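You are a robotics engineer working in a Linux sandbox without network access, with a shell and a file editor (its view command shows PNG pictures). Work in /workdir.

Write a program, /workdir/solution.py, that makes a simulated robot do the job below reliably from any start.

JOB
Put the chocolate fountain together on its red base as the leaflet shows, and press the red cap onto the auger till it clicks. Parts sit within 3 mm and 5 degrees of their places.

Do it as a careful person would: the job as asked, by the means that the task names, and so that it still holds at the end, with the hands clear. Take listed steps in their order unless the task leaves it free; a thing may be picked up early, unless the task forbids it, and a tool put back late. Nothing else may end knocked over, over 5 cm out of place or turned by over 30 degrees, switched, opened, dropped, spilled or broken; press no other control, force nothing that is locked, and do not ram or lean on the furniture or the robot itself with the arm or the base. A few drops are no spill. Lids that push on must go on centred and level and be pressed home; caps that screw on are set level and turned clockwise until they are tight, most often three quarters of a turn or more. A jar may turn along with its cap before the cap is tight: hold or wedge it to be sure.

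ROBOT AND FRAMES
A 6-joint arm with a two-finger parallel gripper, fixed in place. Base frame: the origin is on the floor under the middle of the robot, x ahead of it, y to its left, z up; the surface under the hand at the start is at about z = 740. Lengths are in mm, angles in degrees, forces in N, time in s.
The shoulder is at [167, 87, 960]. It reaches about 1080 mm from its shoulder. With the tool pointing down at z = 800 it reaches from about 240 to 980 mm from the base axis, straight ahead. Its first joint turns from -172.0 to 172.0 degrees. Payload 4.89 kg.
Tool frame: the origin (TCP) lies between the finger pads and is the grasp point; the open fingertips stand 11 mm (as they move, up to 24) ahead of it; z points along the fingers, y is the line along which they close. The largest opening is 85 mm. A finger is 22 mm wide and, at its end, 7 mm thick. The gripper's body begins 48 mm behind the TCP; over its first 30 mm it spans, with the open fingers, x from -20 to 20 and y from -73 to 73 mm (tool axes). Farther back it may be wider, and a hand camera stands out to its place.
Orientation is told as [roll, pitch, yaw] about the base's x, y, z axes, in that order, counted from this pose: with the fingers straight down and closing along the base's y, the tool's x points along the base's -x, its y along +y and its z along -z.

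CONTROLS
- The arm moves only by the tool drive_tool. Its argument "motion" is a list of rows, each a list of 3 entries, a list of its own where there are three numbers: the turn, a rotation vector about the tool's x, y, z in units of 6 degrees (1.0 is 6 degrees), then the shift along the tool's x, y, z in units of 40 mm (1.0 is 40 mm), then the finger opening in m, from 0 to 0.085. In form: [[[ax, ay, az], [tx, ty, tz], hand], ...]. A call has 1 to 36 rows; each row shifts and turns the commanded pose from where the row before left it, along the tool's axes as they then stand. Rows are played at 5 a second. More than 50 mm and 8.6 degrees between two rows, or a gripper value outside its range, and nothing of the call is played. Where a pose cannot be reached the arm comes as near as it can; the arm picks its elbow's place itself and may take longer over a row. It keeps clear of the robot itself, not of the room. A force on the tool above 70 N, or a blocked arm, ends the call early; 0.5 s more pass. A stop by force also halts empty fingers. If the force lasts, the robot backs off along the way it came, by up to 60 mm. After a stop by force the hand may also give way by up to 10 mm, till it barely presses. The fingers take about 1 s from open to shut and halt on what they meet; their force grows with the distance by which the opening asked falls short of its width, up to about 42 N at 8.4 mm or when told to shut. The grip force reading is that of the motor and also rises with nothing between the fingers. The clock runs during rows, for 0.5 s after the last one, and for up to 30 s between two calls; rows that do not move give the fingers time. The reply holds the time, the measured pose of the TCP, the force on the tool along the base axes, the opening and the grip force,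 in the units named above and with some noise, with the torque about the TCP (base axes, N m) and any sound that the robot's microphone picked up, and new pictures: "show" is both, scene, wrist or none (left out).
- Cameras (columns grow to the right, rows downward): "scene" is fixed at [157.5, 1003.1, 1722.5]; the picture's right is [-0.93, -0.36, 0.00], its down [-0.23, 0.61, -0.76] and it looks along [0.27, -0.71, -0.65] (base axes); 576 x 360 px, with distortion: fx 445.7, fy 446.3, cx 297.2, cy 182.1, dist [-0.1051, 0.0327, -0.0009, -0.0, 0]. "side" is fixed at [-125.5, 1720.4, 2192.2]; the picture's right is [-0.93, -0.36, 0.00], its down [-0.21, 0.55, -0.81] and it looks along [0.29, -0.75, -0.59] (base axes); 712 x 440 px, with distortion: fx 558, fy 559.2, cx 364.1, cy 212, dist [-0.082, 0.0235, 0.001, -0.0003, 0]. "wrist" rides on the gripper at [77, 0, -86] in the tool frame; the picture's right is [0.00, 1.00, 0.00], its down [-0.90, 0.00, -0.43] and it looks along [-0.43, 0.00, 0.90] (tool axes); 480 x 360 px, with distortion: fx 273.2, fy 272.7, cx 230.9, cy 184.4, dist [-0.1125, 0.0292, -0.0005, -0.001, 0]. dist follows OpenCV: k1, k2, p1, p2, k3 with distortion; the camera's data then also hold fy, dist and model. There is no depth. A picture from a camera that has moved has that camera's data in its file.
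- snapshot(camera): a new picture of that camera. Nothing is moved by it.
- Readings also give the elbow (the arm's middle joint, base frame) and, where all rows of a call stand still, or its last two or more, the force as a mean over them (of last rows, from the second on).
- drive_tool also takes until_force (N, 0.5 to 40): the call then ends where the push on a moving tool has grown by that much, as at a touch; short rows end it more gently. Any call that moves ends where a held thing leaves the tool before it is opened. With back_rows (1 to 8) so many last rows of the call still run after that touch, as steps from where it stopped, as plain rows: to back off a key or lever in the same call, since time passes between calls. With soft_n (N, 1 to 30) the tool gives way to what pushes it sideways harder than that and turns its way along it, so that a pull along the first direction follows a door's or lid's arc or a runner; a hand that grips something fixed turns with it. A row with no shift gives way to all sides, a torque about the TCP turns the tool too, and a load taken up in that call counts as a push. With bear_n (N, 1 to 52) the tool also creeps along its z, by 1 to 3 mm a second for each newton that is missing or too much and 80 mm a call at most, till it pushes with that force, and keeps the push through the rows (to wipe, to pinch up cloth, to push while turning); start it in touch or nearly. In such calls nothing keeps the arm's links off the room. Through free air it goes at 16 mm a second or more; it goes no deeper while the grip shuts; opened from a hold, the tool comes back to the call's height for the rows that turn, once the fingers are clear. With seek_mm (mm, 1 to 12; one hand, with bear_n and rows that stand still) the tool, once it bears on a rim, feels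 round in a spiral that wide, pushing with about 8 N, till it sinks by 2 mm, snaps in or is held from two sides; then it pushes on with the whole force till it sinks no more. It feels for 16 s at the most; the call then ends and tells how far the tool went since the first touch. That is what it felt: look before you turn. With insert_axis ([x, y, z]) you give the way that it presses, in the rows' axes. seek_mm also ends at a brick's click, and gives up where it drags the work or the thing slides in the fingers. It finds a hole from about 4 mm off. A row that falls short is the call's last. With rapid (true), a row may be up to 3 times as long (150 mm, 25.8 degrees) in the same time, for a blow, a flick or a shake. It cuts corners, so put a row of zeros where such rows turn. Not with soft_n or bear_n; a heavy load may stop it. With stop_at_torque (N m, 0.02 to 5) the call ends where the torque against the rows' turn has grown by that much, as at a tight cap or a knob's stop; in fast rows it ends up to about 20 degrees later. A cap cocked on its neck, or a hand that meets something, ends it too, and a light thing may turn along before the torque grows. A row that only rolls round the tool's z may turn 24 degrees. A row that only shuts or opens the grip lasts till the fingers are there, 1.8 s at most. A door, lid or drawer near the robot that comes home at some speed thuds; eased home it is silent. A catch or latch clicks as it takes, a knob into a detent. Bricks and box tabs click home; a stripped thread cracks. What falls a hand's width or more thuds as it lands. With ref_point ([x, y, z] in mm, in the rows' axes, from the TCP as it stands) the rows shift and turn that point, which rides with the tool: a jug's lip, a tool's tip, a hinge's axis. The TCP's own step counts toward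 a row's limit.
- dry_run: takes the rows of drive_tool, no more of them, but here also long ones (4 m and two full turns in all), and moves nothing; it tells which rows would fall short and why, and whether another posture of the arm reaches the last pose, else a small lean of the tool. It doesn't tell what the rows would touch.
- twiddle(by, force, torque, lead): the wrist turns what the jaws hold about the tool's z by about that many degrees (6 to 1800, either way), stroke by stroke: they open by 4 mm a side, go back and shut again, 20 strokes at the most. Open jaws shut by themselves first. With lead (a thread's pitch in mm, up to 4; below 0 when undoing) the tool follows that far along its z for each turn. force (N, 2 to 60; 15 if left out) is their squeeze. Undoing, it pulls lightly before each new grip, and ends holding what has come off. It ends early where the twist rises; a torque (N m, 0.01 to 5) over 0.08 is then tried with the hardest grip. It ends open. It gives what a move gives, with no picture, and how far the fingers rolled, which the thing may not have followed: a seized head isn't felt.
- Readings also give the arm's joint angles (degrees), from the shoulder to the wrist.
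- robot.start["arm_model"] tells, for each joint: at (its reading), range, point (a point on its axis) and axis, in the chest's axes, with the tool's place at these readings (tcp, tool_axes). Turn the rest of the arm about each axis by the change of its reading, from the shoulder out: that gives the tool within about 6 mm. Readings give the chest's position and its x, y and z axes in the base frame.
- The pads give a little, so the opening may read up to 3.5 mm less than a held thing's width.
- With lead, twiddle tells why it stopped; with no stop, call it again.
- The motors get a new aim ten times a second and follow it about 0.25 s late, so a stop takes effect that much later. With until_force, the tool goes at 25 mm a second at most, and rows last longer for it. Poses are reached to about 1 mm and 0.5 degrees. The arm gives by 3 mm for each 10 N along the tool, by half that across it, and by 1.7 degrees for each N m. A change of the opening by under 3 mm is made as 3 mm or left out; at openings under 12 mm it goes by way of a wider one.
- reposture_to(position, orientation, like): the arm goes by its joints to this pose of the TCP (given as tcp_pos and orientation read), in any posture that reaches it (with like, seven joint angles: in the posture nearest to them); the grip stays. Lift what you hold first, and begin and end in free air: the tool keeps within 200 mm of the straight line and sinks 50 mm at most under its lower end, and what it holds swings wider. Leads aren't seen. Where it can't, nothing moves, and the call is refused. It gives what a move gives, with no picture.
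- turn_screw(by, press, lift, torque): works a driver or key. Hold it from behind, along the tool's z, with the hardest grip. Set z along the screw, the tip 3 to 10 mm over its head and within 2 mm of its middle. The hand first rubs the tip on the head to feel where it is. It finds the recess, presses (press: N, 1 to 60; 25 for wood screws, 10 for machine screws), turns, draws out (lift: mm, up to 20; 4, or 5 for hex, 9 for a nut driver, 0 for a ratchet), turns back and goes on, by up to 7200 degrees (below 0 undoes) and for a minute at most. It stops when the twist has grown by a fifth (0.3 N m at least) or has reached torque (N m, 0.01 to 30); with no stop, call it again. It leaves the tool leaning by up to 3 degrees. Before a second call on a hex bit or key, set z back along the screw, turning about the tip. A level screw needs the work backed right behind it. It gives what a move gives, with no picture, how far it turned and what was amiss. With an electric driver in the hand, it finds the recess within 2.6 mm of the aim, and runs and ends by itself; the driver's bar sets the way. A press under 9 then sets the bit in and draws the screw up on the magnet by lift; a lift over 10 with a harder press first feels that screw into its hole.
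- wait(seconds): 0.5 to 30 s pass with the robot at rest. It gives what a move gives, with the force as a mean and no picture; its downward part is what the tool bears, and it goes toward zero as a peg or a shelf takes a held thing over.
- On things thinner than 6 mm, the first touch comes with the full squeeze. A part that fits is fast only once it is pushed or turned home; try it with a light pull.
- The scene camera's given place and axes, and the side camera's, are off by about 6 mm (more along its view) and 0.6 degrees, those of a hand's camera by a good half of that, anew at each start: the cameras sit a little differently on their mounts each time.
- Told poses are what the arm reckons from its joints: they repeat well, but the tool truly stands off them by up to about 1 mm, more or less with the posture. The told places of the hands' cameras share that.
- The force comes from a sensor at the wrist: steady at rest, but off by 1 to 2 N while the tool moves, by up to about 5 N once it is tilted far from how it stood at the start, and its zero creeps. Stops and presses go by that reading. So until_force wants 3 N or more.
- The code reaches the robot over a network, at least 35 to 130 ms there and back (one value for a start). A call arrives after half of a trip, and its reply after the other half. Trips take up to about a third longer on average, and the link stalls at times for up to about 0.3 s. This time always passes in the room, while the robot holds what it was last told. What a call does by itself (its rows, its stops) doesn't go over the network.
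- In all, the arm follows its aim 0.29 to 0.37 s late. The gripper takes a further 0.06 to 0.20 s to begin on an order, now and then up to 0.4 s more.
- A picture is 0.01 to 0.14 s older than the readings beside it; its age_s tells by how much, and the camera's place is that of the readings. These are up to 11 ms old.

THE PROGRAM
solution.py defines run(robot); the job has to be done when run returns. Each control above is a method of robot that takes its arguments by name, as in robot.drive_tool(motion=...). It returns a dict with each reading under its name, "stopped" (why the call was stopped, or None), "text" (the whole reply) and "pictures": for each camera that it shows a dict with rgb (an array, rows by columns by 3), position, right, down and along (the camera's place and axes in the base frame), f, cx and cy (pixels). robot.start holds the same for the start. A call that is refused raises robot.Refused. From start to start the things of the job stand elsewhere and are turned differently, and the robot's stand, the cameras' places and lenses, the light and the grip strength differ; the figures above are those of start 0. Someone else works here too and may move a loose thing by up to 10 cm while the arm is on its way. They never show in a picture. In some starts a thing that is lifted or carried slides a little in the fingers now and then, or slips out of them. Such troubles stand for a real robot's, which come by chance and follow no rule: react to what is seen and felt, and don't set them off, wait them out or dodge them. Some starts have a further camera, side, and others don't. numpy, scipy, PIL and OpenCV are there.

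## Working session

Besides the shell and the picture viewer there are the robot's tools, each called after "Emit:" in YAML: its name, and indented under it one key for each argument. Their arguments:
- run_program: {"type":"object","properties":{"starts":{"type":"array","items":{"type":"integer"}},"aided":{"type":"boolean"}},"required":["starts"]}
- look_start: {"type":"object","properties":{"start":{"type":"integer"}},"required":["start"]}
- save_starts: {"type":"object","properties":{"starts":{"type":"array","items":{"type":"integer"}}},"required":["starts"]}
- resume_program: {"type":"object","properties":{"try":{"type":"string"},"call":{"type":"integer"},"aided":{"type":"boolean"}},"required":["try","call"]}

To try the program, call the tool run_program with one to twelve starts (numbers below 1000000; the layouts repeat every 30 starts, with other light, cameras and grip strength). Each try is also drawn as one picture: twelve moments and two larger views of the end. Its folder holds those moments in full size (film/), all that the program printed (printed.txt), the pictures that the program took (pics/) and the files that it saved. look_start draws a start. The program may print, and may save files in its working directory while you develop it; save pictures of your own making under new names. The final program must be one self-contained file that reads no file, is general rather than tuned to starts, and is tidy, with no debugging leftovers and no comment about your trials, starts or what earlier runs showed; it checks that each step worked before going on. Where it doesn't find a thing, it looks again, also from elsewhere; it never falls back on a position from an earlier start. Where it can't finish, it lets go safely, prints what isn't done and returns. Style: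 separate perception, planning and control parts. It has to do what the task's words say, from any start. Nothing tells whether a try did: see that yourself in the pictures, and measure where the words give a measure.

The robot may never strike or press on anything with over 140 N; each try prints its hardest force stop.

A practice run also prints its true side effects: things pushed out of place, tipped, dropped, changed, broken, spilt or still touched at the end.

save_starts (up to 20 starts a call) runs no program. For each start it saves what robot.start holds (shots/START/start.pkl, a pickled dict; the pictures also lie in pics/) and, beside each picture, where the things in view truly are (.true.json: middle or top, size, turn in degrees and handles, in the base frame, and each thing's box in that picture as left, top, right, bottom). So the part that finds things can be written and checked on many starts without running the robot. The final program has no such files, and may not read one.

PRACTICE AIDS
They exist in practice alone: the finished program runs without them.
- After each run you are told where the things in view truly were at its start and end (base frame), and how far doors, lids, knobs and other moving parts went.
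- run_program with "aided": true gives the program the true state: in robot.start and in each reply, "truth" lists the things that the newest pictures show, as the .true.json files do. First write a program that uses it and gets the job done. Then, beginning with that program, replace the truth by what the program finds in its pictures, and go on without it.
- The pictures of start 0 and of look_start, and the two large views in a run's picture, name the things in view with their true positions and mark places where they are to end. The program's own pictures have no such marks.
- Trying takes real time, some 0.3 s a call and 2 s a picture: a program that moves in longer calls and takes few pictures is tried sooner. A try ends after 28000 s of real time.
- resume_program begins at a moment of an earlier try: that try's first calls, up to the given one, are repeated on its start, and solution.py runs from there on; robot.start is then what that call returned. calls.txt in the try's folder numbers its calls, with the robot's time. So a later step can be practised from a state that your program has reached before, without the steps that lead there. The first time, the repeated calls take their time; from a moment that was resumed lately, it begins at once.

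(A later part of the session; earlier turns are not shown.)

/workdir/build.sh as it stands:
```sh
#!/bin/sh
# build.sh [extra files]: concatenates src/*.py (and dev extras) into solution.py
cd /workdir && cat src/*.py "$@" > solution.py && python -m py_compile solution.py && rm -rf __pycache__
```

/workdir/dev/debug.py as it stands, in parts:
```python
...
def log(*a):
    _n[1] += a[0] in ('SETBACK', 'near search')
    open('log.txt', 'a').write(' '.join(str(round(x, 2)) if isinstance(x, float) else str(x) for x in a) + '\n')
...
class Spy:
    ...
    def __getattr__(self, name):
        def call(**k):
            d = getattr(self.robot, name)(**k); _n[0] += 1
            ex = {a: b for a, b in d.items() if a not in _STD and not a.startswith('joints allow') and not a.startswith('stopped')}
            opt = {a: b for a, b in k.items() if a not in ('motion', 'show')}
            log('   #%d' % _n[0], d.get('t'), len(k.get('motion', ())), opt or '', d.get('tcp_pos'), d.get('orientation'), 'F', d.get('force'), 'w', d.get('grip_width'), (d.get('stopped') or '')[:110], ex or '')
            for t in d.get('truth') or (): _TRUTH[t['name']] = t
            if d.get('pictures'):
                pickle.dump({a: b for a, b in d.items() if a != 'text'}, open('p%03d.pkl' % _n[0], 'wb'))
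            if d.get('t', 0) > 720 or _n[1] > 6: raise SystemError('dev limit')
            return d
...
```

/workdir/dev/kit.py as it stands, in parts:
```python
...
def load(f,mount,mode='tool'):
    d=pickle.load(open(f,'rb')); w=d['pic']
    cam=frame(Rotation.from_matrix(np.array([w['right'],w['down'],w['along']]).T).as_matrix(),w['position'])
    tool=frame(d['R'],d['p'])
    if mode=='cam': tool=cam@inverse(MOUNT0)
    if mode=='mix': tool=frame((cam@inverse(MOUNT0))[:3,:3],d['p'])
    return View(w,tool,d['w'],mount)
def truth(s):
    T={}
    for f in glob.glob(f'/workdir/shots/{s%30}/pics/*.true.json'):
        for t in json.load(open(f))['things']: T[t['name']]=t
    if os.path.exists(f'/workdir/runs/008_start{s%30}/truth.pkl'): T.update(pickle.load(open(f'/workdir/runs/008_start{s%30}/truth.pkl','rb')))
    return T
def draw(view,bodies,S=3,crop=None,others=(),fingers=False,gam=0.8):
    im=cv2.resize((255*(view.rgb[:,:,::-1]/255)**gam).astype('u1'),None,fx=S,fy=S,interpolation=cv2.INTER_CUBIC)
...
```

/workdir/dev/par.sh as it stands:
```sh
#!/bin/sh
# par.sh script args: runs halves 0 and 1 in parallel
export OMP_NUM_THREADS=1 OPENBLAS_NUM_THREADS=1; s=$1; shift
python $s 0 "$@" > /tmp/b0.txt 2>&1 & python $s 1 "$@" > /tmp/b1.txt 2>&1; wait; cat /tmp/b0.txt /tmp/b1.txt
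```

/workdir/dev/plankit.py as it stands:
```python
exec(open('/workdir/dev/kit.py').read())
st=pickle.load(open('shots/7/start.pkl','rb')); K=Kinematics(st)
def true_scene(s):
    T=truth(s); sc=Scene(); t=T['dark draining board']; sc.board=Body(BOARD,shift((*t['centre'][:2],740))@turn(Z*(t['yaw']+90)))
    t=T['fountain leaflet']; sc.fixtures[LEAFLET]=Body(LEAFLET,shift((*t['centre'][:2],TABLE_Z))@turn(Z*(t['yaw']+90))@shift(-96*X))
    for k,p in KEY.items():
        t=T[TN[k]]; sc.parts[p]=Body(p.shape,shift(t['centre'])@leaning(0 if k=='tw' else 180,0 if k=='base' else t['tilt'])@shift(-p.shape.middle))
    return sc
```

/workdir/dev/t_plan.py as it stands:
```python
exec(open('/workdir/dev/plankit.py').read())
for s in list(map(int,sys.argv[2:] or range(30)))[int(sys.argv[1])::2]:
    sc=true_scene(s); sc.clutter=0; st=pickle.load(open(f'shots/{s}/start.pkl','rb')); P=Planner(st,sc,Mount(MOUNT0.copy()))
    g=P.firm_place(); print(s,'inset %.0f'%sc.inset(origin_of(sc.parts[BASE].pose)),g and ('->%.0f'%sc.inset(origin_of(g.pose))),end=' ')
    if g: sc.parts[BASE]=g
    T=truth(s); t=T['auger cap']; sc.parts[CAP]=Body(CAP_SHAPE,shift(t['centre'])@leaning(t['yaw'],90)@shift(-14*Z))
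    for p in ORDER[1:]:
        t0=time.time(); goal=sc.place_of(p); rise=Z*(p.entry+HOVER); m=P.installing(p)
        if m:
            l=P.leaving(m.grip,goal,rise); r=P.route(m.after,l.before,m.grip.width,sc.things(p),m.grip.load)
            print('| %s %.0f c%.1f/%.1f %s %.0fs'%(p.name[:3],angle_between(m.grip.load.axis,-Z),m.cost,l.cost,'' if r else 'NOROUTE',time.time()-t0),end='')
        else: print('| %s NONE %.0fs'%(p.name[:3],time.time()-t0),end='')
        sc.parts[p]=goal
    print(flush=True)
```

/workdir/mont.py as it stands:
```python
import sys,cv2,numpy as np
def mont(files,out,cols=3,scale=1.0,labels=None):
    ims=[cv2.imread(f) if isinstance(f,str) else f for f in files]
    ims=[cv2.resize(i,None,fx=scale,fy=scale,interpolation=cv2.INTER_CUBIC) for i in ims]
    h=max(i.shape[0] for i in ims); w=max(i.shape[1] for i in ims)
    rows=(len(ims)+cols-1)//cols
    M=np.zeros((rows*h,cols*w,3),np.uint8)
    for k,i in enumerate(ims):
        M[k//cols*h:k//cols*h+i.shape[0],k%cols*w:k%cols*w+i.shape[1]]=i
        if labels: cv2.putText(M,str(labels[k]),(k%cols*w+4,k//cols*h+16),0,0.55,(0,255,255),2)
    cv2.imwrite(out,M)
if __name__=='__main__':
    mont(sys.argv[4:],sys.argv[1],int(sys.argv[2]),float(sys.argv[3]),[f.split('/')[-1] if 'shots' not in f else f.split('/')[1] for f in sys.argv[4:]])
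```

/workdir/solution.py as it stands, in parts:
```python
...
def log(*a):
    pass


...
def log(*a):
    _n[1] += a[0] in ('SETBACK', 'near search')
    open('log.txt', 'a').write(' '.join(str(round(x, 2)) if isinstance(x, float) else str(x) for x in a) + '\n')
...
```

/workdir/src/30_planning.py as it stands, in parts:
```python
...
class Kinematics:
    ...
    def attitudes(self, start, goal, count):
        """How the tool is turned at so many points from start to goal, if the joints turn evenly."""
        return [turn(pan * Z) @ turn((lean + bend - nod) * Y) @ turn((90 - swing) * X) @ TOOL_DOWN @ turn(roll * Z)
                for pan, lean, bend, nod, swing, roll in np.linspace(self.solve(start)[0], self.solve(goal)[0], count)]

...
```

```bash
cd /workdir && python - <<'EOF'
s=open('dev/kit.py').read()
s=s.replace("""    return T
def draw""","""    if len(T)<11:
        for d in glob.glob('/workdir/runs/0*_start*'):
            if int(d.split('start')[1])%30==s%30:
                for f in sorted(glob.glob(d+'/p00[1-7].pkl')):
                    for t in pickle.load(open(f,'rb')).get('truth') or (): T.setdefault(t['name'],t)
    return T
def draw""")
open('dev/kit.py','w').write(s)
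s=open('dev/t_plan.py').read()
s=s.replace("    sc=true_scene(s);","    try: true_scene(s)\n    except KeyError as e: print(s,'no',e); continue\n    sc=true_scene(s);")
open('dev/t_plan.py','w').write(s)
EOF
time dev/par.sh dev/t_plan.py | cut -c1-230
```

```text
0 inset 44 None | bas 0 c0.3/1.0  1s| aug 0 c0.5/0.2  0s| tow 0 c0.2/1.2  1s| lar 45 c0.2/1.6  5s| mid 25 c0.2/1.4  3s| sma 0 c0.2/1.5  1s| cro 0 c0.2/0.6  0s| cap 65 c0.9/3.0  2s
2 inset 117 None | bas 0 c0.3/1.0  1s| aug 0 c0.4/0.2  0s| tow 0 c0.3/1.2  1s| lar 45 c0.3/1.6  6s| mid 25 c0.2/1.4  3s| sma 0 c0.2/1.5  1s| cro 0 c0.2/0.6  1s| cap 65 c1.1/2.7  2s
4 inset 59 None | bas 0 c0.3/0.9  1s| aug 0 c0.2/0.2  0s| tow 45 c1.0/0.9  3s| lar 45 c0.2/1.6  4s| mid 25 c0.3/1.4  3s| sma 0 c0.2/1.5  1s| cro 0 c0.2/0.6  0s| cap 90 c0.9/4.4  1s
6 inset 39 None | bas 0 c0.3/0.9  1s| aug 0 c0.6/0.2  0s| tow 0 c0.2/1.2  1s| lar 45 c0.2/1.6  4s| mid 25 c0.2/1.4  3s| sma 0 c0.2/1.5  1s| cro 0 c0.2/0.6  1s| cap 55 c1.2/2.6  3s
8 inset 35 None | bas 0 c0.3/0.9  1s| aug 0 c0.3/0.2  0s| tow 0 c0.2/1.2  1s| lar 45 c0.2/1.6  6s| mid 25 c0.2/1.4  3s| sma 0 c0.2/1.5  1s| cro 0 c0.2/0.6  1s| cap NONE 1s
10 inset 74 None | bas 0 c0.3/1.0  1s| aug 0 c0.2/0.2  0s| tow 45 c0.9/0.9  4s| lar 45 c0.2/1.6  4s| mid 25 c0.3/1.4  4s| sma 0 c0.2/1.5  1s| cro 0 c0.3/0.6  1s| cap 75 c2.4/4.1  2s
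12 inset 4 ->44 | bas 0 c0.3/1.0  1s| aug 0 c0.2/0.2  0s| tow 0 c0.2/1.2  1s| lar 45 c0.2/1.6  4s| mid 25 c0.3/1.4  4s| sma 0 c0.2/1.5  1s| cro 0 c0.2/0.6  1s| cap 90 c0.6/4.6  2s
14 inset -3 ->24 | bas 0 c0.3/0.9  1s| aug 0 c0.2/0.2  0s| tow 0 c0.5/1.2  1s| lar 45 c0.2/1.6  5s| mid 25 c0.2/1.4  3s| sma 0 c0.2/1.5  1s| cro 0 c0.2/0.6  0s| cap 90 c1.3/4.1  2s
16 inset -13 ->30 | bas 0 c0.3/1.0  1s| aug 0 c0.2/0.2  0s| tow 0 c0.2/1.2  1s| lar 45 c0.2/1.6  4s| mid 25 c0.5/1.4  4s| sma 0 c0.2/1.5  1s| cro 0 c0.2/0.6  0s| cap 90 c0.9/5.0  2s
18 inset 113 None | bas 0 c0.3/1.0  1s| aug 0 c1.1/0.2  1s| tow 25 c0.2/1.2  2s| lar 45 c0.2/1.6  4s| mid 25 c0.2/1.4  2s| sma 0 c0.2/1.5  1s| cro 0 c0.4/0.6  1s| cap 90 c1.9/4.0  2s
20 inset 87 None | bas 0 c0.3/0.9  1s| aug 0 c0.4/0.2  0s| tow 0 c0.2/1.2  1s| lar 45 c0.2/1.6  5s| mid 25 c0.2/1.4  3s| sma 0 c0.2/1.5  1s| cro 0 c0.9/0.6  1s| cap 90 c5.4/5.1  2s
22 inset 29 None | bas 0 c0.3/0.9  1s| aug 0 c0.4/0.2  0s| tow 0 c0.2/1.2  1s| lar 45 c0.2/1.6  5s| mid 25 c0.3/1.4  3s| sma 0 c0.2/1.5  1s| cro 0 c0.4/0.6  1s| cap 75 c1.7/3.4  1s
24 inset 95 None | bas 0 c0.3/1.0  1s| aug 0 c0.2/0.2  0s| tow 0 c0.2/1.2  1s| lar 45 c0.2/1.6  4s| mid 25 c0.3/1.4  2s| sma 0 c0.2/1.5  1s| cro 25 c0.5/0.6  1s| cap NONE 1s
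26 inset 21 ->45 | bas 0 c0.3/1.0  1s| aug 0 c0.2/0.2  0s| tow 0 c0.2/1.2  1s| lar 45 c0.2/1.6  5s| mid 25 c0.2/1.4  2s| sma 0 c0.2/1.5  1s| cro 0 c0.2/0.6  1s| cap 90 c0.5/5.1  1s
28 inset 35 None | bas 0 c0.2/0.9  1s| aug 0 c0.5/0.2  0s| tow 0 c0.2/1.2  1s| lar 45 c0.4/1.6  5s| mid 25 c0.2/1.4  2s| sma 0 c0.2/1.5  2s| cro 0 c0.4/0.6  1s| cap 65 c1.1/2.7  3s
1 inset 23 None | bas 0 c0.3/1.0  1s| aug 0 c0.2/0.2  0s| tow 0 c0.2/1.2  1s| lar 45 c0.2/1.6  4s| mid 25 c0.2/1.4  2s| sma 0 c0.2/1.5  1s| cro 0 c0.2/0.6  1s| cap 75 c0.5/2.8  3s
3 inset -10 ->34 | bas 0 c0.3/0.9  1s| aug 0 c0.2/0.2  0s| tow 0 c0.2/1.2  1s| lar 45 c0.2/1.6  6s| mid 25 c0.2/1.4  3s| sma 0 c0.5/1.5  1s| cro 0 c0.2/0.6  0s| cap 75 c0.4/2.6  3s
5 inset 109 None | bas 0 c0.3/0.9  1s| aug 0 c0.5/0.2  0s| tow 0 c1.5/1.2  2s| lar 45 c0.2/1.6  4s| mid 25 c0.3/1.5  2s| sma 0 c0.2/1.5  1s| cro 0 c0.4/0.6  0s| cap 90 c2.2/4.6  1s
7 inset 95 None | bas 0 c0.3/0.9  0s| aug 0 c0.4/0.2  0s| tow 0 c0.2/1.2  1s| lar 45 c0.3/1.6  5s| mid 25 c0.2/1.4  3s| sma 0 c0.2/1.5  1s| cro 0 c0.2/0.6  1s| cap 90 c1.4/4.9  2s
9 inset 6 ->44 | bas 0 c0.3/1.0  0s| aug 0 c0.2/0.2  0s| tow 0 c0.2/1.2  0s| lar 45 c0.2/1.6  5s| mid 25 c0.3/1.4  2s| sma 0 c0.2/1.5  2s| cro 0 c0.2/0.6  1s| cap 90 c0.5/5.0  1s
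11 inset -13 ->31 | bas 25 c0.3/1.0  1s| aug 0 c0.6/0.2  0s| tow 0 c0.4/1.2  1s| lar 45 c0.2/1.8  5s| mid 25 c0.2/1.4  2s| sma 0 c0.2/1.5  1s| cro 0 c0.2/0.6  1s| cap NONE 0s
13 inset 45 None | bas 0 c0.3/0.9  1s| aug 0 c0.3/0.2  0s| tow 0 c0.2/1.2  1s| lar 45 c0.3/1.6  5s| mid 25 c0.2/1.4  2s| sma 0 c0.2/1.5  1s| cro 0 c0.2/0.6  1s| cap 55 c1.3/2.7  3s
15 inset 3 ->45 | bas 0 c0.3/0.9  1s| aug 0 c0.2/0.2  0s| tow 0 c0.3/1.2  1s| lar 45 c0.2/1.7  7s| mid 25 c0.4/1.4  3s| sma 0 c0.2/1.5  1s| cro 0 c0.2/0.6  0s| cap 90 c1.1/5.3  1s
17 inset -1 ->39 | bas 0 c0.3/0.9  1s| aug 0 c0.4/0.2  0s| tow 0 c0.2/1.2  1s| lar 45 c0.2/1.6  5s| mid 25 c0.2/1.4  3s| sma 0 c0.2/1.5  1s| cro 35 c0.3/0.6  3s| cap 75 c3.0/6.0  1s
19 inset 96 None | bas 0 c0.3/0.9  0s| aug 0 c0.3/0.2  0s| tow 0 c0.2/1.2  1s| lar 45 c0.2/1.6  5s| mid 25 c0.2/1.4  2s| sma 0 c0.2/1.5  1s| cro 0 c0.3/0.6  1s| cap NONE 1s
21 inset 68 None | bas 0 c0.3/0.9  1s| aug 0 c0.2/0.2  0s| tow 0 c0.2/1.2  1s| lar 45 c0.2/1.6  4s| mid 25 c0.2/1.4  2s| sma 0 c0.2/1.5  1s| cro 0 c0.2/0.6  0s| cap 65 c0.8/2.3  3s
23 inset 37 None | bas 0 c0.3/0.9  1s| aug 0 c0.2/0.2  0s| tow 35 c1.1/0.9  3s| lar 45 c0.2/1.6  5s| mid 25 c0.2/1.4  2s| sma 0 c0.2/1.5  1s| cro 0 c0.5/0.6  0s| cap 65 c0.7/2.3  3s
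25 inset 95 None | bas 0 c0.3/0.9  1s| aug 0 c0.4/0.2  1s| tow 0 c0.6/1.2  1s| lar 45 c0.2/1.6  4s| mid 25 c0.5/1.4  3s| sma 0 c0.2/1.5  1s| cro 0 c0.3/0.6  0s| cap 90 c2.3/4.7  1s
27 inset 95 None | bas 0 c0.3/0.9  0s| aug 0 c0.2/0.2  0s| tow 0 c0.4/1.2  1s| lar 45 c0.2/1.6  6s| mid 25 c0.5/1.4  4s| sma 0 c0.2/1.5  1s| cro 0 c0.5/0.6  0s| cap 90 c1.1/4.7  2s
29 inset 105 None | bas 0 c0.3/1.0  1s| aug 0 c0.3/0.2  0s| tow 0 c1.4/1.2  2s| lar 45 c0.2/1.6  5s| mid 25 c0.2/1.5  2s| sma 0 c0.2/1.5  2s| cro 0 c0.2/0.6  0s| cap 90 c4.7/4.5  2s
real	3m24.792s
user	5m57.478s
sys	0m4.705s
```

```bash
cd /workdir && sed -i "s/_n\[1\] += a\[0\] in ('SETBACK', 'near search')/_n[1] += a[0] == 'SETBACK'/; s/> 720 or _n\[1\] > 6/> 900 or _n[1] > 6/" dev/debug.py && ./build.sh dev/debug.py
python - <<'EOF'
import ast,builtins
src=open('/workdir/solution.py').read(); t=ast.parse(src)
import symtable
top=symtable.symtable(src,'s','exec'); names={s.get_name() for s in top.get_symbols() if s.is_assigned() or s.is_imported() or s.is_namespace()}
def walk(tb):
    for s in tb.get_symbols():
        if s.is_global() and s.is_referenced() and s.get_name() not in names and not hasattr(builtins,s.get_name()): print('undefined',tb.get_name(),s.get_name())
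    for c in tb.get_children(): walk(c)
walk(top)
attrs={n.attr for n in ast.walk(t) if isinstance(n,ast.Attribute) and isinstance(n.ctx,ast.Load) and ast.unparse(n.value).split('.')[-1] in ('self','scene','arm','pilot','planner','surveyor','fitter','kinematics')}
defs={n.name for n in ast.walk(t) if isinstance(n,ast.FunctionDef)}|{n.attr for n in ast.walk(t) if isinstance(n,ast.Attribute) and isinstance(n.ctx,ast.Store)}|{n.target.id for n in ast.walk(t) if isinstance(n,ast.AnnAssign)}
print(attrs-defs)
EOF
```

```text
set()
```

```bash
cd /workdir && cat > dev/lint.py <<'EOF'
import ast,builtins,symtable
src=open('/workdir/solution.py').read(); t=ast.parse(src)
top=symtable.symtable(src,'s','exec'); names={s.get_name() for s in top.get_symbols() if s.is_assigned() or s.is_imported() or s.is_namespace()}
def walk(tb):
    for s in tb.get_symbols():
        if s.is_global() and s.is_referenced() and s.get_name() not in names and not hasattr(builtins,s.get_name()): print('undefined',tb.get_name(),s.get_name())
    for c in tb.get_children(): walk(c)
walk(top)
attrs={n.attr for n in ast.walk(t) if isinstance(n,ast.Attribute) and isinstance(n.ctx,ast.Load) and ast.unparse(n.value).split('.')[-1] in ('self','scene','arm','pilot','planner','surveyor','fitter','kinematics')}
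funcs={n.name for n in ast.walk(t) if isinstance(n,ast.FunctionDef)}
defs=funcs|{n.attr for n in ast.walk(t) if isinstance(n,ast.Attribute) and isinstance(n.ctx,ast.Store)}|{n.target.id for n in ast.walk(t) if isinstance(n,ast.AnnAssign)}
print('missing attrs',attrs-defs)
used={n.id for n in ast.walk(t) if isinstance(n,ast.Name) and isinstance(n.ctx,ast.Load)}|{n.attr for n in ast.walk(t) if isinstance(n,ast.Attribute) and isinstance(n.ctx,ast.Load)}
print('unused',{n for n in (names|defs)-used if not n.startswith('_')})
print('long lines',[i+1 for i,l in enumerate(src.split('\n')) if len(l)>125 and 'log(' not in l][:20])
EOF
python dev/lint.py
```

```text
missing attrs set()
unused set()
long lines [737, 1795, 1801]
```

Emit:
run_program:
  starts: [301,303,304,305,306,309,314,318,320,324,328,329]
  aided: true

```text
start 301: the program did not end by itself; ended at 49 s after 13 calls; force stops 0; side effects: none; picture: runs/015_start301/film.png
truly, at the start (base frame, mm): fountain base middle [633.0, 59.0, 793.0], turned -40.0 degrees; fountain basin middle [744.0, 407.0, 767.0], turned -48.0 degrees; auger middle [849.0, 171.0, 825.0], turned -92.0 degrees; fountain tower middle [850.0, 33.0, 820.0], turned 22.0 degrees; large tier middle [624.0, -314.0, 761.0], turned -80.0 degrees; middle tier middle [653.0, -152.0, 764.0], turned -7.0 degrees; small tier middle [893.0, -241.0, 762.0], turned -102.0 degrees; fountain crown middle [801.0, -167.0, 760.0], turned 176.0 degrees; auger cap middle [891.0, 180.0, 760.0], turned 147.0 degrees; dark draining board middle [750.0, 49.0, 754.0], turned -92.0 degrees
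truly, at the end (base frame, mm): fountain base middle [633.0, 59.0, 793.0], turned -40.0 degrees; fountain basin middle [744.0, 407.0, 767.0], turned -48.0 degrees; auger middle [849.0, 171.0, 825.0], turned -92.0 degrees; fountain tower middle [850.0, 33.0, 820.0], turned 22.0 degrees; large tier middle [624.0, -314.0, 761.0], turned -80.0 degrees; middle tier middle [653.0, -152.0, 764.0], turned -7.0 degrees; small tier middle [893.0, -241.0, 762.0], turned -102.0 degrees; fountain crown middle [801.0, -167.0, 760.0], turned 176.0 degrees; auger cap middle [891.0, 180.0, 760.0], turned 147.0 degrees; dark draining board middle [750.0, 49.0, 754.0], turned -92.0 degrees

start 303: the program ran to its end; ended at 500 s after 152 calls; force stops 0; side effects: none; picture: runs/015_start303/film.png
truly, at the start (base frame, mm): fountain base middle [555.0, 145.0, 789.0], turned 94.0 degrees; fountain basin middle [768.0, 484.0, 767.0], turned -84.0 degrees; auger middle [800.0, 275.0, 825.0], turned -90.0 degrees; fountain tower middle [711.0, 289.0, 820.0], turned -47.0 degrees; large tier middle [619.0, -176.0, 764.0], turned 100.0 degrees; middle tier middle [684.0, -35.0, 764.0], turned 176.0 degrees; small tier middle [558.0, -4.0, 763.0], turned 90.0 degrees; fountain crown middle [813.0, 78.0, 760.0], turned 57.0 degrees; auger cap middle [834.0, 364.0, 760.0], turned -145.0 degrees; dark draining board middle [705.0, 150.0, 754.0], turned -90.0 degrees
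truly, at the end (base frame, mm): fountain base middle [611.0, 147.0, 792.0], turned 93.0 degrees; fountain basin middle [611.0, 147.0, 828.0], turned -93.0 degrees; auger middle [611.0, 147.0, 894.0], turned -91.0 degrees; fountain tower middle [611.0, 147.0, 885.0], turned -51.0 degrees; large tier middle [610.0, 147.0, 871.0], turned 135.0 degrees; middle tier middle [610.0, 147.0, 899.0], turned -162.0 degrees; small tier middle [611.0, 147.0, 926.0], turned 54.0 degrees; fountain crown middle [611.0, 146.0, 959.0], turned 30.0 degrees; auger cap middle [611.0, 147.0, 974.0], turned -57.0 degrees; dark draining board middle [705.0, 150.0, 754.0], turned -90.0 degrees; fountain leaflet middle [986.0, 280.0, 873.0], turned -88.0 degrees
The fountain is put together, and its cap has clicked home.

start 304: the program ran to its end; ended at 505 s after 136 calls; force stops 0; side effects: none; picture: runs/015_start304/film.png
truly, at the start (base frame, mm): fountain base middle [570.0, 131.0, 793.0], turned 78.0 degrees; fountain basin middle [592.0, 495.0, 767.0], turned -174.0 degrees; auger middle [742.0, 294.0, 825.0], turned -89.0 degrees; fountain tower middle [846.0, 226.0, 808.0], turned 14.0 degrees; large tier middle [551.0, -198.0, 762.0], turned -142.0 degrees; middle tier middle [571.0, -21.0, 764.0], turned -11.0 degrees; small tier middle [737.0, -158.0, 764.0], turned 47.0 degrees; fountain crown middle [756.0, -44.0, 760.0], turned -150.0 degrees; auger cap middle [745.0, 152.0, 760.0], turned 164.0 degrees; dark draining board middle [650.0, 166.0, 754.0], turned -89.0 degrees
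truly, at the end (base frame, mm): fountain base middle [570.0, 131.0, 793.0], turned 78.0 degrees; fountain basin middle [570.0, 131.0, 829.0], turned 147.0 degrees; auger middle [570.0, 131.0, 895.0], turned -90.0 degrees; fountain tower middle [570.0, 131.0, 886.0], turned 19.0 degrees; large tier middle [570.0, 131.0, 872.0], turned -92.0 degrees; middle tier middle [570.0, 131.0, 900.0], turned 30.0 degrees; small tier middle [570.0, 130.0, 927.0], turned 81.0 degrees; fountain crown middle [570.0, 131.0, 960.0], turned -133.0 degrees; auger cap middle [570.0, 131.0, 974.0], turned -48.0 degrees; dark draining board middle [650.0, 166.0, 754.0], turned -89.0 degrees; fountain leaflet middle [939.0, 138.0, 873.0], turned -91.0 degrees
The fountain is put together, and its cap has clicked home.

start 305: the program did not end by itself; ended at 49 s after 13 calls; force stops 0; side effects: none; picture: runs/015_start305/film.png
truly, at the start (base frame, mm): fountain base middle [713.0, 273.0, 793.0], turned -33.0 degrees; fountain basin middle [624.0, 486.0, 767.0], turned 86.0 degrees; auger middle [839.0, 340.0, 825.0], turned -91.0 degrees; fountain tower middle [840.0, 420.0, 820.0], turned -91.0 degrees; large tier middle [683.0, -175.0, 763.0], turned -56.0 degrees; middle tier middle [689.0, 101.0, 764.0], turned 103.0 degrees; small tier middle [641.0, -22.0, 764.0], turned 118.0 degrees; fountain crown middle [862.0, 188.0, 760.0], turned -51.0 degrees; auger cap middle [851.0, 272.0, 760.0], turned -127.0 degrees
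truly, at the end (base frame, mm): fountain base middle [713.0, 273.0, 793.0], turned -33.0 degrees; fountain basin middle [624.0, 486.0, 767.0], turned 86.0 degrees; auger middle [839.0, 340.0, 825.0], turned -91.0 degrees; fountain tower middle [840.0, 420.0, 820.0], turned -91.0 degrees; large tier middle [683.0, -175.0, 763.0], turned -56.0 degrees; middle tier middle [689.0, 101.0, 764.0], turned 103.0 degrees; small tier middle [641.0, -22.0, 764.0], turned 118.0 degrees; fountain crown middle [862.0, 188.0, 760.0], turned -51.0 degrees; auger cap middle [851.0, 272.0, 760.0], turned -127.0 degrees; dark draining board middle [743.0, 216.0, 754.0], turned -91.0 degrees; fountain leaflet middle [1016.0, 227.0, 873.0], turned -91.0 degrees

start 306: the program ran to its end; ended at 394 s after 112 calls; force stops 0; side effects: ft cap is still touched; picture: runs/015_start306/film.png
truly, at the start (base frame, mm): fountain base middle [596.0, 296.0, 793.0], turned 136.0 degrees; fountain basin middle [649.0, 542.0, 767.0], turned -59.0 degrees; auger middle [792.0, 313.0, 825.0], turned -88.0 degrees; fountain tower middle [782.0, 384.0, 820.0], turned -34.0 degrees; large tier middle [593.0, -160.0, 763.0], turned 11.0 degrees; middle tier middle [616.0, 12.0, 764.0], turned -53.0 degrees; small tier middle [769.0, -155.0, 764.0], turned -68.0 degrees; fountain crown middle [792.0, 209.0, 760.0], turned 1.0 degrees; auger cap middle [752.0, -5.0, 760.0], turned 134.0 degrees
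truly, at the end (base frame, mm): fountain base middle [596.0, 296.0, 793.0], turned 136.0 degrees; fountain basin middle [597.0, 296.0, 829.0], turned -78.0 degrees; auger middle [596.0, 296.0, 895.0], turned -136.0 degrees; fountain tower middle [597.0, 296.0, 886.0], turned -29.0 degrees; large tier middle [598.0, 295.0, 872.0], turned 34.0 degrees; middle tier middle [597.0, 296.0, 900.0], turned -32.0 degrees; small tier middle [596.0, 296.0, 927.0], turned -26.0 degrees; fountain crown middle [596.0, 296.0, 960.0], turned 0.0 degrees; auger cap middle [595.0, 296.0, 997.0], turned -19.0 degrees; dark draining board middle [701.0, 185.0, 754.0], turned -88.0 degrees; fountain leaflet middle [995.0, 193.0, 873.0], turned -90.0 degrees
lution.py", line 1773, in run
    self.recover()
    ~~~~~~~~~~~~^^
  File "solution.py", line 1750, in recover
    self.fitter.free_hand()
    ~~~~~~~~~~~~~~~~~~~~~^^
  File "solution.py", line 1583, in free_hand
    self.carry_to([home] * stood_free + list(self.planner.resting_places(part)))
                  ~~~~~~~^~~~~~~~~~~~
TypeError: can't multiply sequence by non-int of type 'numpy.bool'

start 309: the program ran to its end; ended at 441 s after 135 calls; force stops 0; side effects: none; picture: runs/015_start309/film.png
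truly, at the start (base frame, mm): fountain base middle [594.0, 216.0, 793.0], turned -58.0 degrees; fountain basin middle [619.0, 555.0, 767.0], turned 138.0 degrees; auger middle [823.0, 343.0, 825.0], turned -90.0 degrees; fountain tower middle [743.0, 347.0, 820.0], turned 17.0 degrees; large tier middle [640.0, -136.0, 764.0], turned 179.0 degrees; middle tier middle [622.0, 39.0, 764.0], turned -54.0 degrees; small tier middle [781.0, -75.0, 764.0], turned 19.0 degrees; fountain crown middle [751.0, 46.0, 760.0], turned 95.0 degrees; auger cap middle [858.0, 150.0, 760.0], turned 164.0 degrees
truly, at the end (base frame, mm): fountain base middle [631.0, 217.0, 792.0], turned -58.0 degrees; fountain basin middle [632.0, 217.0, 828.0], turned 114.0 degrees; auger middle [630.0, 217.0, 894.0], turned -94.0 degrees; fountain tower middle [632.0, 217.0, 885.0], turned 7.0 degrees; large tier middle [632.0, 217.0, 871.0], turned -159.0 degrees; middle tier middle [632.0, 217.0, 899.0], turned -26.0 degrees; small tier middle [632.0, 216.0, 926.0], turned 40.0 degrees; fountain crown middle [631.0, 217.0, 959.0], turned 113.0 degrees; auger cap middle [630.0, 217.0, 974.0], turned 171.0 degrees; dark draining board middle [728.0, 218.0, 754.0], turned -90.0 degrees; fountain leaflet middle [992.0, 228.0, 873.0], turned -88.0 degrees
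The fountain is put together, and its cap has clicked home.

start 314: the program did not end by itself; ended at 50 s after 13 calls; force stops 0; side effects: none; picture: runs/015_start314/film.png
truly, at the start (base frame, mm): fountain base middle [456.0, -1.0, 790.0], turned 75.0 degrees; fountain basin middle [561.0, 365.0, 767.0], turned -4.0 degrees; auger middle [702.0, 123.0, 825.0], turned -93.0 degrees; fountain tower middle [590.0, -17.0, 820.0], turned 64.0 degrees; large tier middle [483.0, -283.0, 764.0], turned 78.0 degrees; middle tier middle [520.0, -147.0, 764.0], turned -93.0 degrees; small tier middle [615.0, -334.0, 764.0], turned -121.0 degrees; fountain crown middle [704.0, -86.0, 760.0], turned -96.0 degrees; auger cap middle [656.0, 103.0, 760.0], turned 138.0 degrees; dark draining board middle [599.0, 4.0, 754.0], turned -93.0 degrees
truly, at the end (base frame, mm): fountain base middle [456.0, -1.0, 790.0], turned 75.0 degrees; fountain basin middle [561.0, 365.0, 767.0], turned -4.0 degrees; auger middle [702.0, 123.0, 825.0], turned -93.0 degrees; fountain tower middle [590.0, -17.0, 820.0], turned 64.0 degrees; large tier middle [483.0, -283.0, 764.0], turned 78.0 degrees; middle tier middle [520.0, -147.0, 764.0], turned -93.0 degrees; small tier middle [615.0, -334.0, 764.0], turned -121.0 degrees; fountain crown middle [704.0, -86.0, 760.0], turned -96.0 degrees; auger cap middle [656.0, 103.0, 760.0], turned 138.0 degrees; dark draining board middle [599.0, 4.0, 754.0], turned -93.0 degrees

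start 318: the program ran to its end; ended at 538 s after 145 calls; force stops 0; side effects: none; picture: runs/015_start318/film.png
truly, at the start (base frame, mm): fountain base middle [779.0, 218.0, 793.0], turned 71.0 degrees; fountain basin middle [723.0, 460.0, 767.0], turned 72.0 degrees; auger middle [902.0, 243.0, 825.0], turned -90.0 degrees; fountain tower middle [902.0, 323.0, 820.0], turned -90.0 degrees; large tier middle [697.0, -231.0, 763.0], turned 70.0 degrees; middle tier middle [747.0, -33.0, 764.0], turned 14.0 degrees; small tier middle [934.0, -261.0, 761.0], turned -15.0 degrees; fountain crown middle [943.0, -25.0, 760.0], turned -18.0 degrees; auger cap middle [865.0, 107.0, 760.0], turned 81.0 degrees
truly, at the end (base frame, mm): fountain base middle [779.0, 218.0, 793.0], turned 71.0 degrees; fountain basin middle [779.0, 218.0, 829.0], turned 63.0 degrees; auger middle [778.0, 218.0, 895.0], turned -81.0 degrees; fountain tower middle [780.0, 219.0, 886.0], turned -95.0 degrees; large tier middle [780.0, 219.0, 872.0], turned 119.0 degrees; middle tier middle [780.0, 219.0, 900.0], turned 37.0 degrees; small tier middle [959.0, -79.0, 762.0], turned 134.0 degrees; fountain crown middle [944.0, -24.0, 760.0], turned -18.0 degrees; auger cap middle [866.0, 110.0, 760.0], turned 81.0 degrees; fountain leaflet middle [1099.0, 121.0, 873.0], turned -90.0 degrees; dark draining board middle [806.0, 119.0, 754.0], turned -90.0 degrees
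Not done: gave up putting on the small tier, as the small tier is out of the fingers' reach. Not in place: small tier, crown, cap. The cap is not pressed home.

start 320: the program ran to its end; ended at 416 s after 125 calls; force stops 0; side effects: none; picture: runs/015_start320/film.png
truly, at the start (base frame, mm): fountain base middle [604.0, 261.0, 793.0], turned -67.0 degrees; fountain basin middle [578.0, 575.0, 767.0], turned 155.0 degrees; auger middle [750.0, 337.0, 825.0], turned -88.0 degrees; fountain tower middle [748.0, 417.0, 820.0], turned -88.0 degrees; large tier middle [564.0, -98.0, 764.0], turned 102.0 degrees; middle tier middle [622.0, 75.0, 764.0], turned -82.0 degrees; small tier middle [766.0, -182.0, 762.0], turned 21.0 degrees; fountain crown middle [746.0, 205.0, 760.0], turned -105.0 degrees; auger cap middle [725.0, 136.0, 760.0], turned 133.0 degrees; dark draining board middle [659.0, 209.0, 754.0], turned -88.0 degrees
truly, at the end (base frame, mm): fountain base middle [604.0, 261.0, 793.0], turned -67.0 degrees; fountain basin middle [604.0, 261.0, 829.0], turned 132.0 degrees; auger middle [604.0, 261.0, 895.0], turned -87.0 degrees; fountain tower middle [604.0, 261.0, 886.0], turned -98.0 degrees; large tier middle [604.0, 261.0, 872.0], turned 127.0 degrees; middle tier middle [603.0, 261.0, 900.0], turned -58.0 degrees; small tier middle [604.0, 261.0, 927.0], turned 62.0 degrees; fountain crown middle [604.0, 262.0, 960.0], turned -122.0 degrees; auger cap middle [604.0, 261.0, 974.0], turned -151.0 degrees; dark draining board middle [659.0, 209.0, 754.0], turned -88.0 degrees; fountain leaflet middle [934.0, 184.0, 873.0], turned -94.0 degrees
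The fountain is put together, and its cap has clicked home.

start 324: the program ran to its end; ended at 499 s after 138 calls; force stops 0; side effects: ft cap is still touched; picture: runs/015_start324/film.png
truly, at the start (base frame, mm): fountain base middle [566.0, 85.0, 793.0], turned -87.0 degrees; fountain basin middle [468.0, 275.0, 767.0], turned 69.0 degrees; auger middle [699.0, 217.0, 825.0], turned -87.0 degrees; fountain tower middle [721.0, 64.0, 820.0], turned -89.0 degrees; large tier middle [538.0, -261.0, 764.0], turned 151.0 degrees; middle tier middle [497.0, -69.0, 764.0], turned 82.0 degrees; small tier middle [725.0, -280.0, 764.0], turned -22.0 degrees; fountain crown middle [636.0, -24.0, 760.0], turned 12.0 degrees; auger cap middle [662.0, 137.0, 760.0], turned -140.0 degrees; dark draining board middle [611.0, 88.0, 754.0], turned -87.0 degrees
truly, at the end (base frame, mm): fountain base middle [566.0, 85.0, 793.0], turned -87.0 degrees; fountain basin middle [566.0, 85.0, 829.0], turned 51.0 degrees; auger middle [566.0, 85.0, 895.0], turned -97.0 degrees; fountain tower middle [566.0, 85.0, 886.0], turned -91.0 degrees; large tier middle [566.0, 85.0, 872.0], turned -171.0 degrees; middle tier middle [566.0, 85.0, 900.0], turned 137.0 degrees; small tier middle [566.0, 85.0, 927.0], turned -4.0 degrees; fountain crown middle [565.0, 85.0, 960.0], turned 93.0 degrees; auger cap middle [565.0, 85.0, 999.0], turned 60.0 degrees; dark draining board middle [611.0, 88.0, 754.0], turned -87.0 degrees; fountain leaflet middle [892.0, 84.0, 873.0], turned -91.0 degrees
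lution.py", line 1773, in run
    self.recover()
    ~~~~~~~~~~~~^^
  File "solution.py", line 1750, in recover
    self.fitter.free_hand()
    ~~~~~~~~~~~~~~~~~~~~~^^
  File "solution.py", line 1583, in free_hand
    self.carry_to([home] * stood_free + list(self.planner.resting_places(part)))
                  ~~~~~~~^~~~~~~~~~~~
TypeError: can't multiply sequence by non-int of type 'numpy.bool'

start 328: the program ran to its end; ended at 569 s after 157 calls; force stops 0; side effects: none; picture: runs/015_start328/film.png
truly, at the start (base frame, mm): fountain base middle [660.0, 84.0, 793.0], turned 138.0 degrees; fountain basin middle [624.0, 300.0, 767.0], turned -155.0 degrees; auger middle [861.0, 186.0, 825.0], turned -91.0 degrees; fountain tower middle [890.0, 125.0, 820.0], turned -20.0 degrees; large tier middle [683.0, -275.0, 764.0], turned -40.0 degrees; middle tier middle [735.0, -98.0, 764.0], turned -11.0 degrees; small tier middle [861.0, -327.0, 763.0], turned 28.0 degrees; fountain crown middle [883.0, -136.0, 760.0], turned 94.0 degrees; auger cap middle [900.0, -49.0, 760.0], turned -129.0 degrees; dark draining board middle [765.0, 62.0, 754.0], turned -91.0 degrees
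truly, at the end (base frame, mm): fountain base middle [660.0, 84.0, 793.0], turned 138.0 degrees; fountain basin middle [659.0, 84.0, 829.0], turned -151.0 degrees; auger middle [659.0, 84.0, 895.0], turned -53.0 degrees; fountain tower middle [659.0, 84.0, 886.0], turned -27.0 degrees; large tier middle [659.0, 84.0, 872.0], turned 27.0 degrees; middle tier middle [659.0, 84.0, 900.0], turned -1.0 degrees; small tier middle [659.0, 85.0, 927.0], turned 58.0 degrees; fountain crown middle [658.0, 84.0, 960.0], turned 107.0 degrees; auger cap middle [659.0, 84.0, 974.0], turned 146.0 degrees; dark draining board middle [765.0, 62.0, 754.0], turned -91.0 degrees; fountain leaflet middle [1045.0, 47.0, 873.0], turned -91.0 degrees
The fountain is put together, and its cap has clicked home.

start 329: the program ran to its end; ended at 423 s after 124 calls; force stops 0; side effects: none; picture: runs/015_start329/film.png
truly, at the start (base frame, mm): fountain base middle [722.0, 240.0, 793.0], turned -103.0 degrees; fountain basin middle [681.0, 486.0, 767.0], turned -14.0 degrees; auger middle [851.0, 275.0, 825.0], turned -91.0 degrees; fountain tower middle [863.0, 373.0, 820.0], turned 101.0 degrees; large tier middle [696.0, -230.0, 764.0], turned 118.0 degrees; middle tier middle [706.0, 1.0, 764.0], turned -113.0 degrees; small tier middle [857.0, -182.0, 764.0], turned 168.0 degrees; fountain crown middle [822.0, -3.0, 760.0], turned 49.0 degrees; auger cap middle [888.0, 216.0, 760.0], turned 145.0 degrees
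truly, at the end (base frame, mm): fountain base middle [722.0, 240.0, 793.0], turned -103.0 degrees; fountain basin middle [722.0, 240.0, 829.0], turned -43.0 degrees; auger middle [722.0, 240.0, 895.0], turned -67.0 degrees; fountain tower middle [722.0, 241.0, 886.0], turned 102.0 degrees; large tier middle [722.0, 240.0, 872.0], turned 149.0 degrees; middle tier middle [721.0, 240.0, 900.0], turned -123.0 degrees; small tier middle [722.0, 241.0, 927.0], turned -171.0 degrees; fountain crown middle [721.0, 241.0, 960.0], turned 68.0 degrees; auger cap middle [722.0, 240.0, 974.0], turned -50.0 degrees; dark draining board middle [755.0, 151.0, 754.0], turned -91.0 degrees; fountain leaflet middle [1025.0, 97.0, 873.0], turned -92.0 degrees
The fountain is put together, and its cap has clicked home.
```

```bash
cd /workdir; for s in 301 305 314; do echo == $s; tail -4 runs/015_start$s/log.txt | cut -c1-200; cat runs/015_start$s/printed.txt | tail -5; tail -2 runs/015_start$s/calls.txt | cut -c1-200; ls -la --time-style=full-iso runs/015_start$s | awk '{print $7,$9}' | tail -8 | tr '\n' ' '; done; grep -h '^cpu' runs/015_*/log.txt | tr '\n' ' '; free -m
```

```text
== 301
   #12 45.8 14  [660.5, -39.1, 951.5] [9.6, 32.0, -60.7] F [1.2, 1.6, -2.0] w 85.2  
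   #13 48.9 12  [577.6, 8.7, 967.5] [4.5, 23.2, -127.8] F [-0.1, 0.3, -2.0] w 85.2  
calibrated [ 78.48  -3.61 -84.78] [633.21  59.26 793.26] 0.56 [0.66 0.65 0.67 0.74 0.63 0.63]
MOUNT [[0.002746165597323501, -0.9036810474683538, -0.42819741127313077, 78.48051245761609], [0.9999948788626887, 0.003185376474362737, -0.0003092331051397071, -3.6081203719186026], [0.001643418056617
12 45.8 s drive_tool
13 48.9 s drive_tool
16:36:19.857688472 p009.pkl 16:36:28.294108517 p010.pkl 16:36:40.233855197 p011.pkl 16:36:50.188700187 p012.pkl 16:36:58.659055110 p013.pkl 16:36:58.615239854 pics 16:34:42.383638724 printed.txt 16:34:41.840987966 solution.py == 305
   #12 45.5 14  [748.6, 183.0, 956.6] [12.9, 27.4, -44.4] F [-0.4, 0.6, 0.2] w 85.3  
   #13 48.6 12  [670.4, 203.9, 965.6] [4.2, 23.1, -112.9] F [0.0, 0.7, -0.2] w 85.3  
calibrated [ 76.09  -1.01 -90.84] [712.79 272.18 792.74] 0.36 [0.72 0.76 0.79 0.81 0.67 0.72]
MOUNT [[0.005626008017202259, -0.9021724033305979, -0.43133896497126695, 76.0916575709963], [0.9999841681259449, 0.0051220297003321995, 0.00232987321778231, -1.0087551497094343], [0.000107383669151083
12 45.5 s drive_tool
13 48.6 s drive_tool
16:36:20.979053520 p009.pkl 16:36:28.545906227 p010.pkl 16:36:41.266782155 p011.pkl 16:36:49.663722911 p012.pkl 16:36:57.729076610 p013.pkl 16:36:57.709491006 pics 16:34:41.107049308 printed.txt 16:34:40.507375182 solution.py == 314
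search large tier [(0.51, array([ 483., -283.,  764.]), 0)]
search middle tier [(0.51, array([ 519., -147.,  766.]), 3)]
search small tier [(0.54, array([ 615., -333.,  765.]), 1)]
search crown [(0.53, array([703., -85., 760.]), 0)]
12 46.9 s drive_tool
13 49.5 s drive_tool
16:36:56.635055024 p009.pkl 16:37:05.533475712 p010.pkl 16:37:16.335055855 p011.pkl 16:37:24.855559183 p012.pkl 16:37:32.219664790 p013.pkl 16:37:32.183984304 pics 16:35:20.441078304 printed.txt 16:35:19.831124068 solution.py cpu 86.35 cpu 112.11 cpu 76.85 cpu 81.71 cpu 106.3 cpu 80.48 cpu 105.05 cpu 170.68 cpu 79.79                total        used        free      shared  buff/cache   available
Mem:            3984         352        3637          13         226        3631
Swap:              0           0           0
```

```bash
cd /workdir && for s in 306 324; do echo == $s; grep -v MOUNT runs/015_start$s/log.txt | grep -B22 -m1 'Traceback' | cut -c1-220; done; grep -c SETBACK runs/015_*/log.txt | tr '\n' ' '; grep -H 'SETBACK\|DROPPED\|LAY OUT' runs/015_*/log.txt | cut -c10-150
```

```text
== 306
   #103 358.9 7  [617.5, 342.3, 1038.2] [-22.9, 2.1, 23.1] F [-0.5, 0.6, -1.0] w 85.1  
   #104 361.5 9  [644.9, 285.7, 1039.2] [22.4, 2.4, 29.9] F [-1.0, -0.9, 0.4] w 85.1  
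  stack 0.55 [-0.29 -0.22  0.11]
  seated/free 0.56 0.56
inspect crown [596.89 295.63 960.24] [-0.  0.  1.] [0.66 0.63] moved [-0.09 -0.1   0.49]
misfit crown [0.24 0.39 0.14]
   #105 367.6 21  [789.0, -44.0, 820.9] [-31.3, -0.2, -94.2] F [-0.5, -0.4, 1.1] w 85.1  
   #106 372.0 18  [765.9, -21.5, 841.1] [13.6, -18.7, -1.2] F [0.4, -1.1, 0.7] w 85.1  
inspect cap [751.73  -3.43 760.83] [-0.92 -0.39  0.02] [0.63 0.55] moved [-1.49  1.17  0.67]
misfit cap [ 336.76 -214.03   88.98]
   #107 378.1 9  [704.5, -23.3, 825.2] [0.1, -33.5, 22.5] F [1.1, -1.0, 0.2] w 36.4  
pre-grasp 0.45 [-0.04  0.01 -0.12] slant [ 0.82  0.   -0.57] 0.86
   #108 381.8 14 {'until_force': 5.0} [732.7, -11.3, 779.6] [0.1, -33.5, 22.5] F [0.7, -1.1, 0.4] w 36.4  
   #109 383.6 3  [732.8, -11.3, 779.6] [0.1, -33.5, 22.5] F [0.3, -1.2, 0.3] w 21.6  
   #110 385.1 4  [732.2, -11.5, 819.6] [0.1, -33.5, 22.5] F [0.8, -1.2, -0.4] w 21.6  
   #111 391.6 25  [611.7, 286.5, 1018.3] [0.2, 55.3, -29.2] F [-1.0, -3.3, 1.8] w 21.6  
  slid/swung 0.34 0.42
load 0.42 [ 3.71 -0.08 -8.22] 8.59 used [ 3.71 -0.08 -8.22]
  stack 0.34 [ 0.19 -0.03 -0.01]
hover 3.11 [-6.55  0.08  7.99] [0.   8.59 0.  ]
SETBACK the cap can't be put on as it is held
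   #112 393.6 3  [611.7, 286.4, 1018.4] [0.2, 55.3, -29.2] F [-1.2, -2.6, 2.2] w 21.6  
Traceback (most recent call last):
== 324
  slid/swung 0.56 0.58
load 0.56 [0.8  0.48 1.57] 0.0 used [0. 0. 0.]
   #127 464.0 1  [584.7, 287.6, 821.0] [0.0, 16.3, 26.1] F [0.2, -0.4, -0.4] w 28.3  
   #128 467.0 13 {'until_force': 5.0} [584.7, 287.6, 783.0] [0.0, 16.3, 26.1] F [0.3, -0.8, -0.5] w 28.3 stopped in row 12: the force on the tool changed by as much as was asked; the commanded pose now lies on the r 
   #129 468.5 3  [584.8, 287.7, 783.1] [0.0, 16.3, 26.1] F [0.3, -0.7, -0.3] w 36.4  
   #130 470.6 6  [597.9, 294.4, 835.8] [0.0, 16.3, 26.1] F [0.2, -0.9, -0.4] w 36.8  
   #131 473.2 9  [612.7, 342.8, 820.3] [-35.9, 11.4, 18.1] F [0.2, -0.9, -0.2] w 85.2  
   #132 476.9 15  [647.8, 272.0, 817.4] [35.7, 11.3, 34.4] F [-0.6, 0.5, -1.0] w 85.2  
inspect cap [578.92 284.81 760.19] [-0.45  0.89  0.02] [0.61 0.6 ] moved [-0.74 -0.32 -1.53]
misfit cap [ 200.37 -215.18   89.01]
   #133 483.9 21  [555.2, 331.3, 824.3] [0.2, -33.9, -63.2] F [0.7, -1.2, 0.7] w 36.4  
pre-grasp 0.52 [-0.08 -0.08  0.08] slant [ 0.82  0.   -0.57] 1.72
   #134 487.5 14 {'until_force': 5.0} [568.7, 304.1, 778.4] [0.2, -33.9, -63.2] F [0.1, -1.1, 0.6] w 36.4  
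   #135 489.4 3  [568.6, 304.2, 778.4] [0.2, -33.9, -63.1] F [0.4, -0.9, 0.9] w 21.6  
   #136 491.0 4  [569.0, 303.5, 818.3] [0.1, -33.9, -63.1] F [0.7, -1.1, 0.2] w 21.6  
   #137 497.0 25  [583.3, 84.6, 1020.9] [0.1, 54.7, 0.1] F [-0.7, 0.4, -2.3] w 21.6  
  slid/swung 0.42 0.49
load 0.49 [  4.61   0.17 -10.45] 11.15 used [  4.61   0.17 -10.45]
  stack 0.55 [ 0.58 -0.35 -0.07]
hover 2.02 [-7.94 -0.17 10.08] [-0.   11.15 -0.  ]
SETBACK the cap can't be put on as it is held
   #138 498.8 3  [583.3, 84.7, 1020.9] [0.1, 54.8, 0.1] F [-0.8, 0.5, -2.5] w 21.6  
Traceback (most recent call last):
runs/015_start301/log.txt:0 runs/015_start303/log.txt:1 runs/015_start304/log.txt:1 runs/015_start305/log.txt:0 runs/015_start306/log.txt:1 runs/015_start309/log.txt:0 runs/015_start314/log.txt:0 runs/015_start318/log.txt:6 runs/015_start320/log.txt:0 runs/015_start324/log.txt:2 runs/015_start328/log.txt:2 runs/015_start329/log.txt:0 start303/log.txt:SETBACK the arm was stopped on its way
start303/log.txt:DROPPED at [599.29 148.19 805.09]
start304/log.txt:SETBACK the basin has moved
start306/log.txt:SETBACK the cap can't be put on as it is held
start318/log.txt:SETBACK the arm was stopped on its way
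start318/log.txt:DROPPED at [ 851.13   -6.63 1037.74]
start318/log.txt:SETBACK the small tier is out of the fingers' reach
start318/log.txt:SETBACK the small tier is out of the fingers' reach
start318/log.txt:SETBACK the small tier is out of the fingers' reach
start318/log.txt:SETBACK the small tier is out of the fingers' reach
start318/log.txt:SETBACK the small tier is out of the fingers' reach
start324/log.txt:SETBACK the crown is not where it was
start324/log.txt:LAY OUT [579.85 285.27 760.02] [-0.44  0.9   0.  ]
start324/log.txt:SETBACK the cap can't be put on as it is held
start328/log.txt:SETBACK the arm was stopped on its way
start328/log.txt:DROPPED at [721.92 114.81 967.36]
start328/log.txt:SETBACK the large tier did not come up
start328/log.txt:DROPPED at [ 683.3  -275.2   803.21]
```

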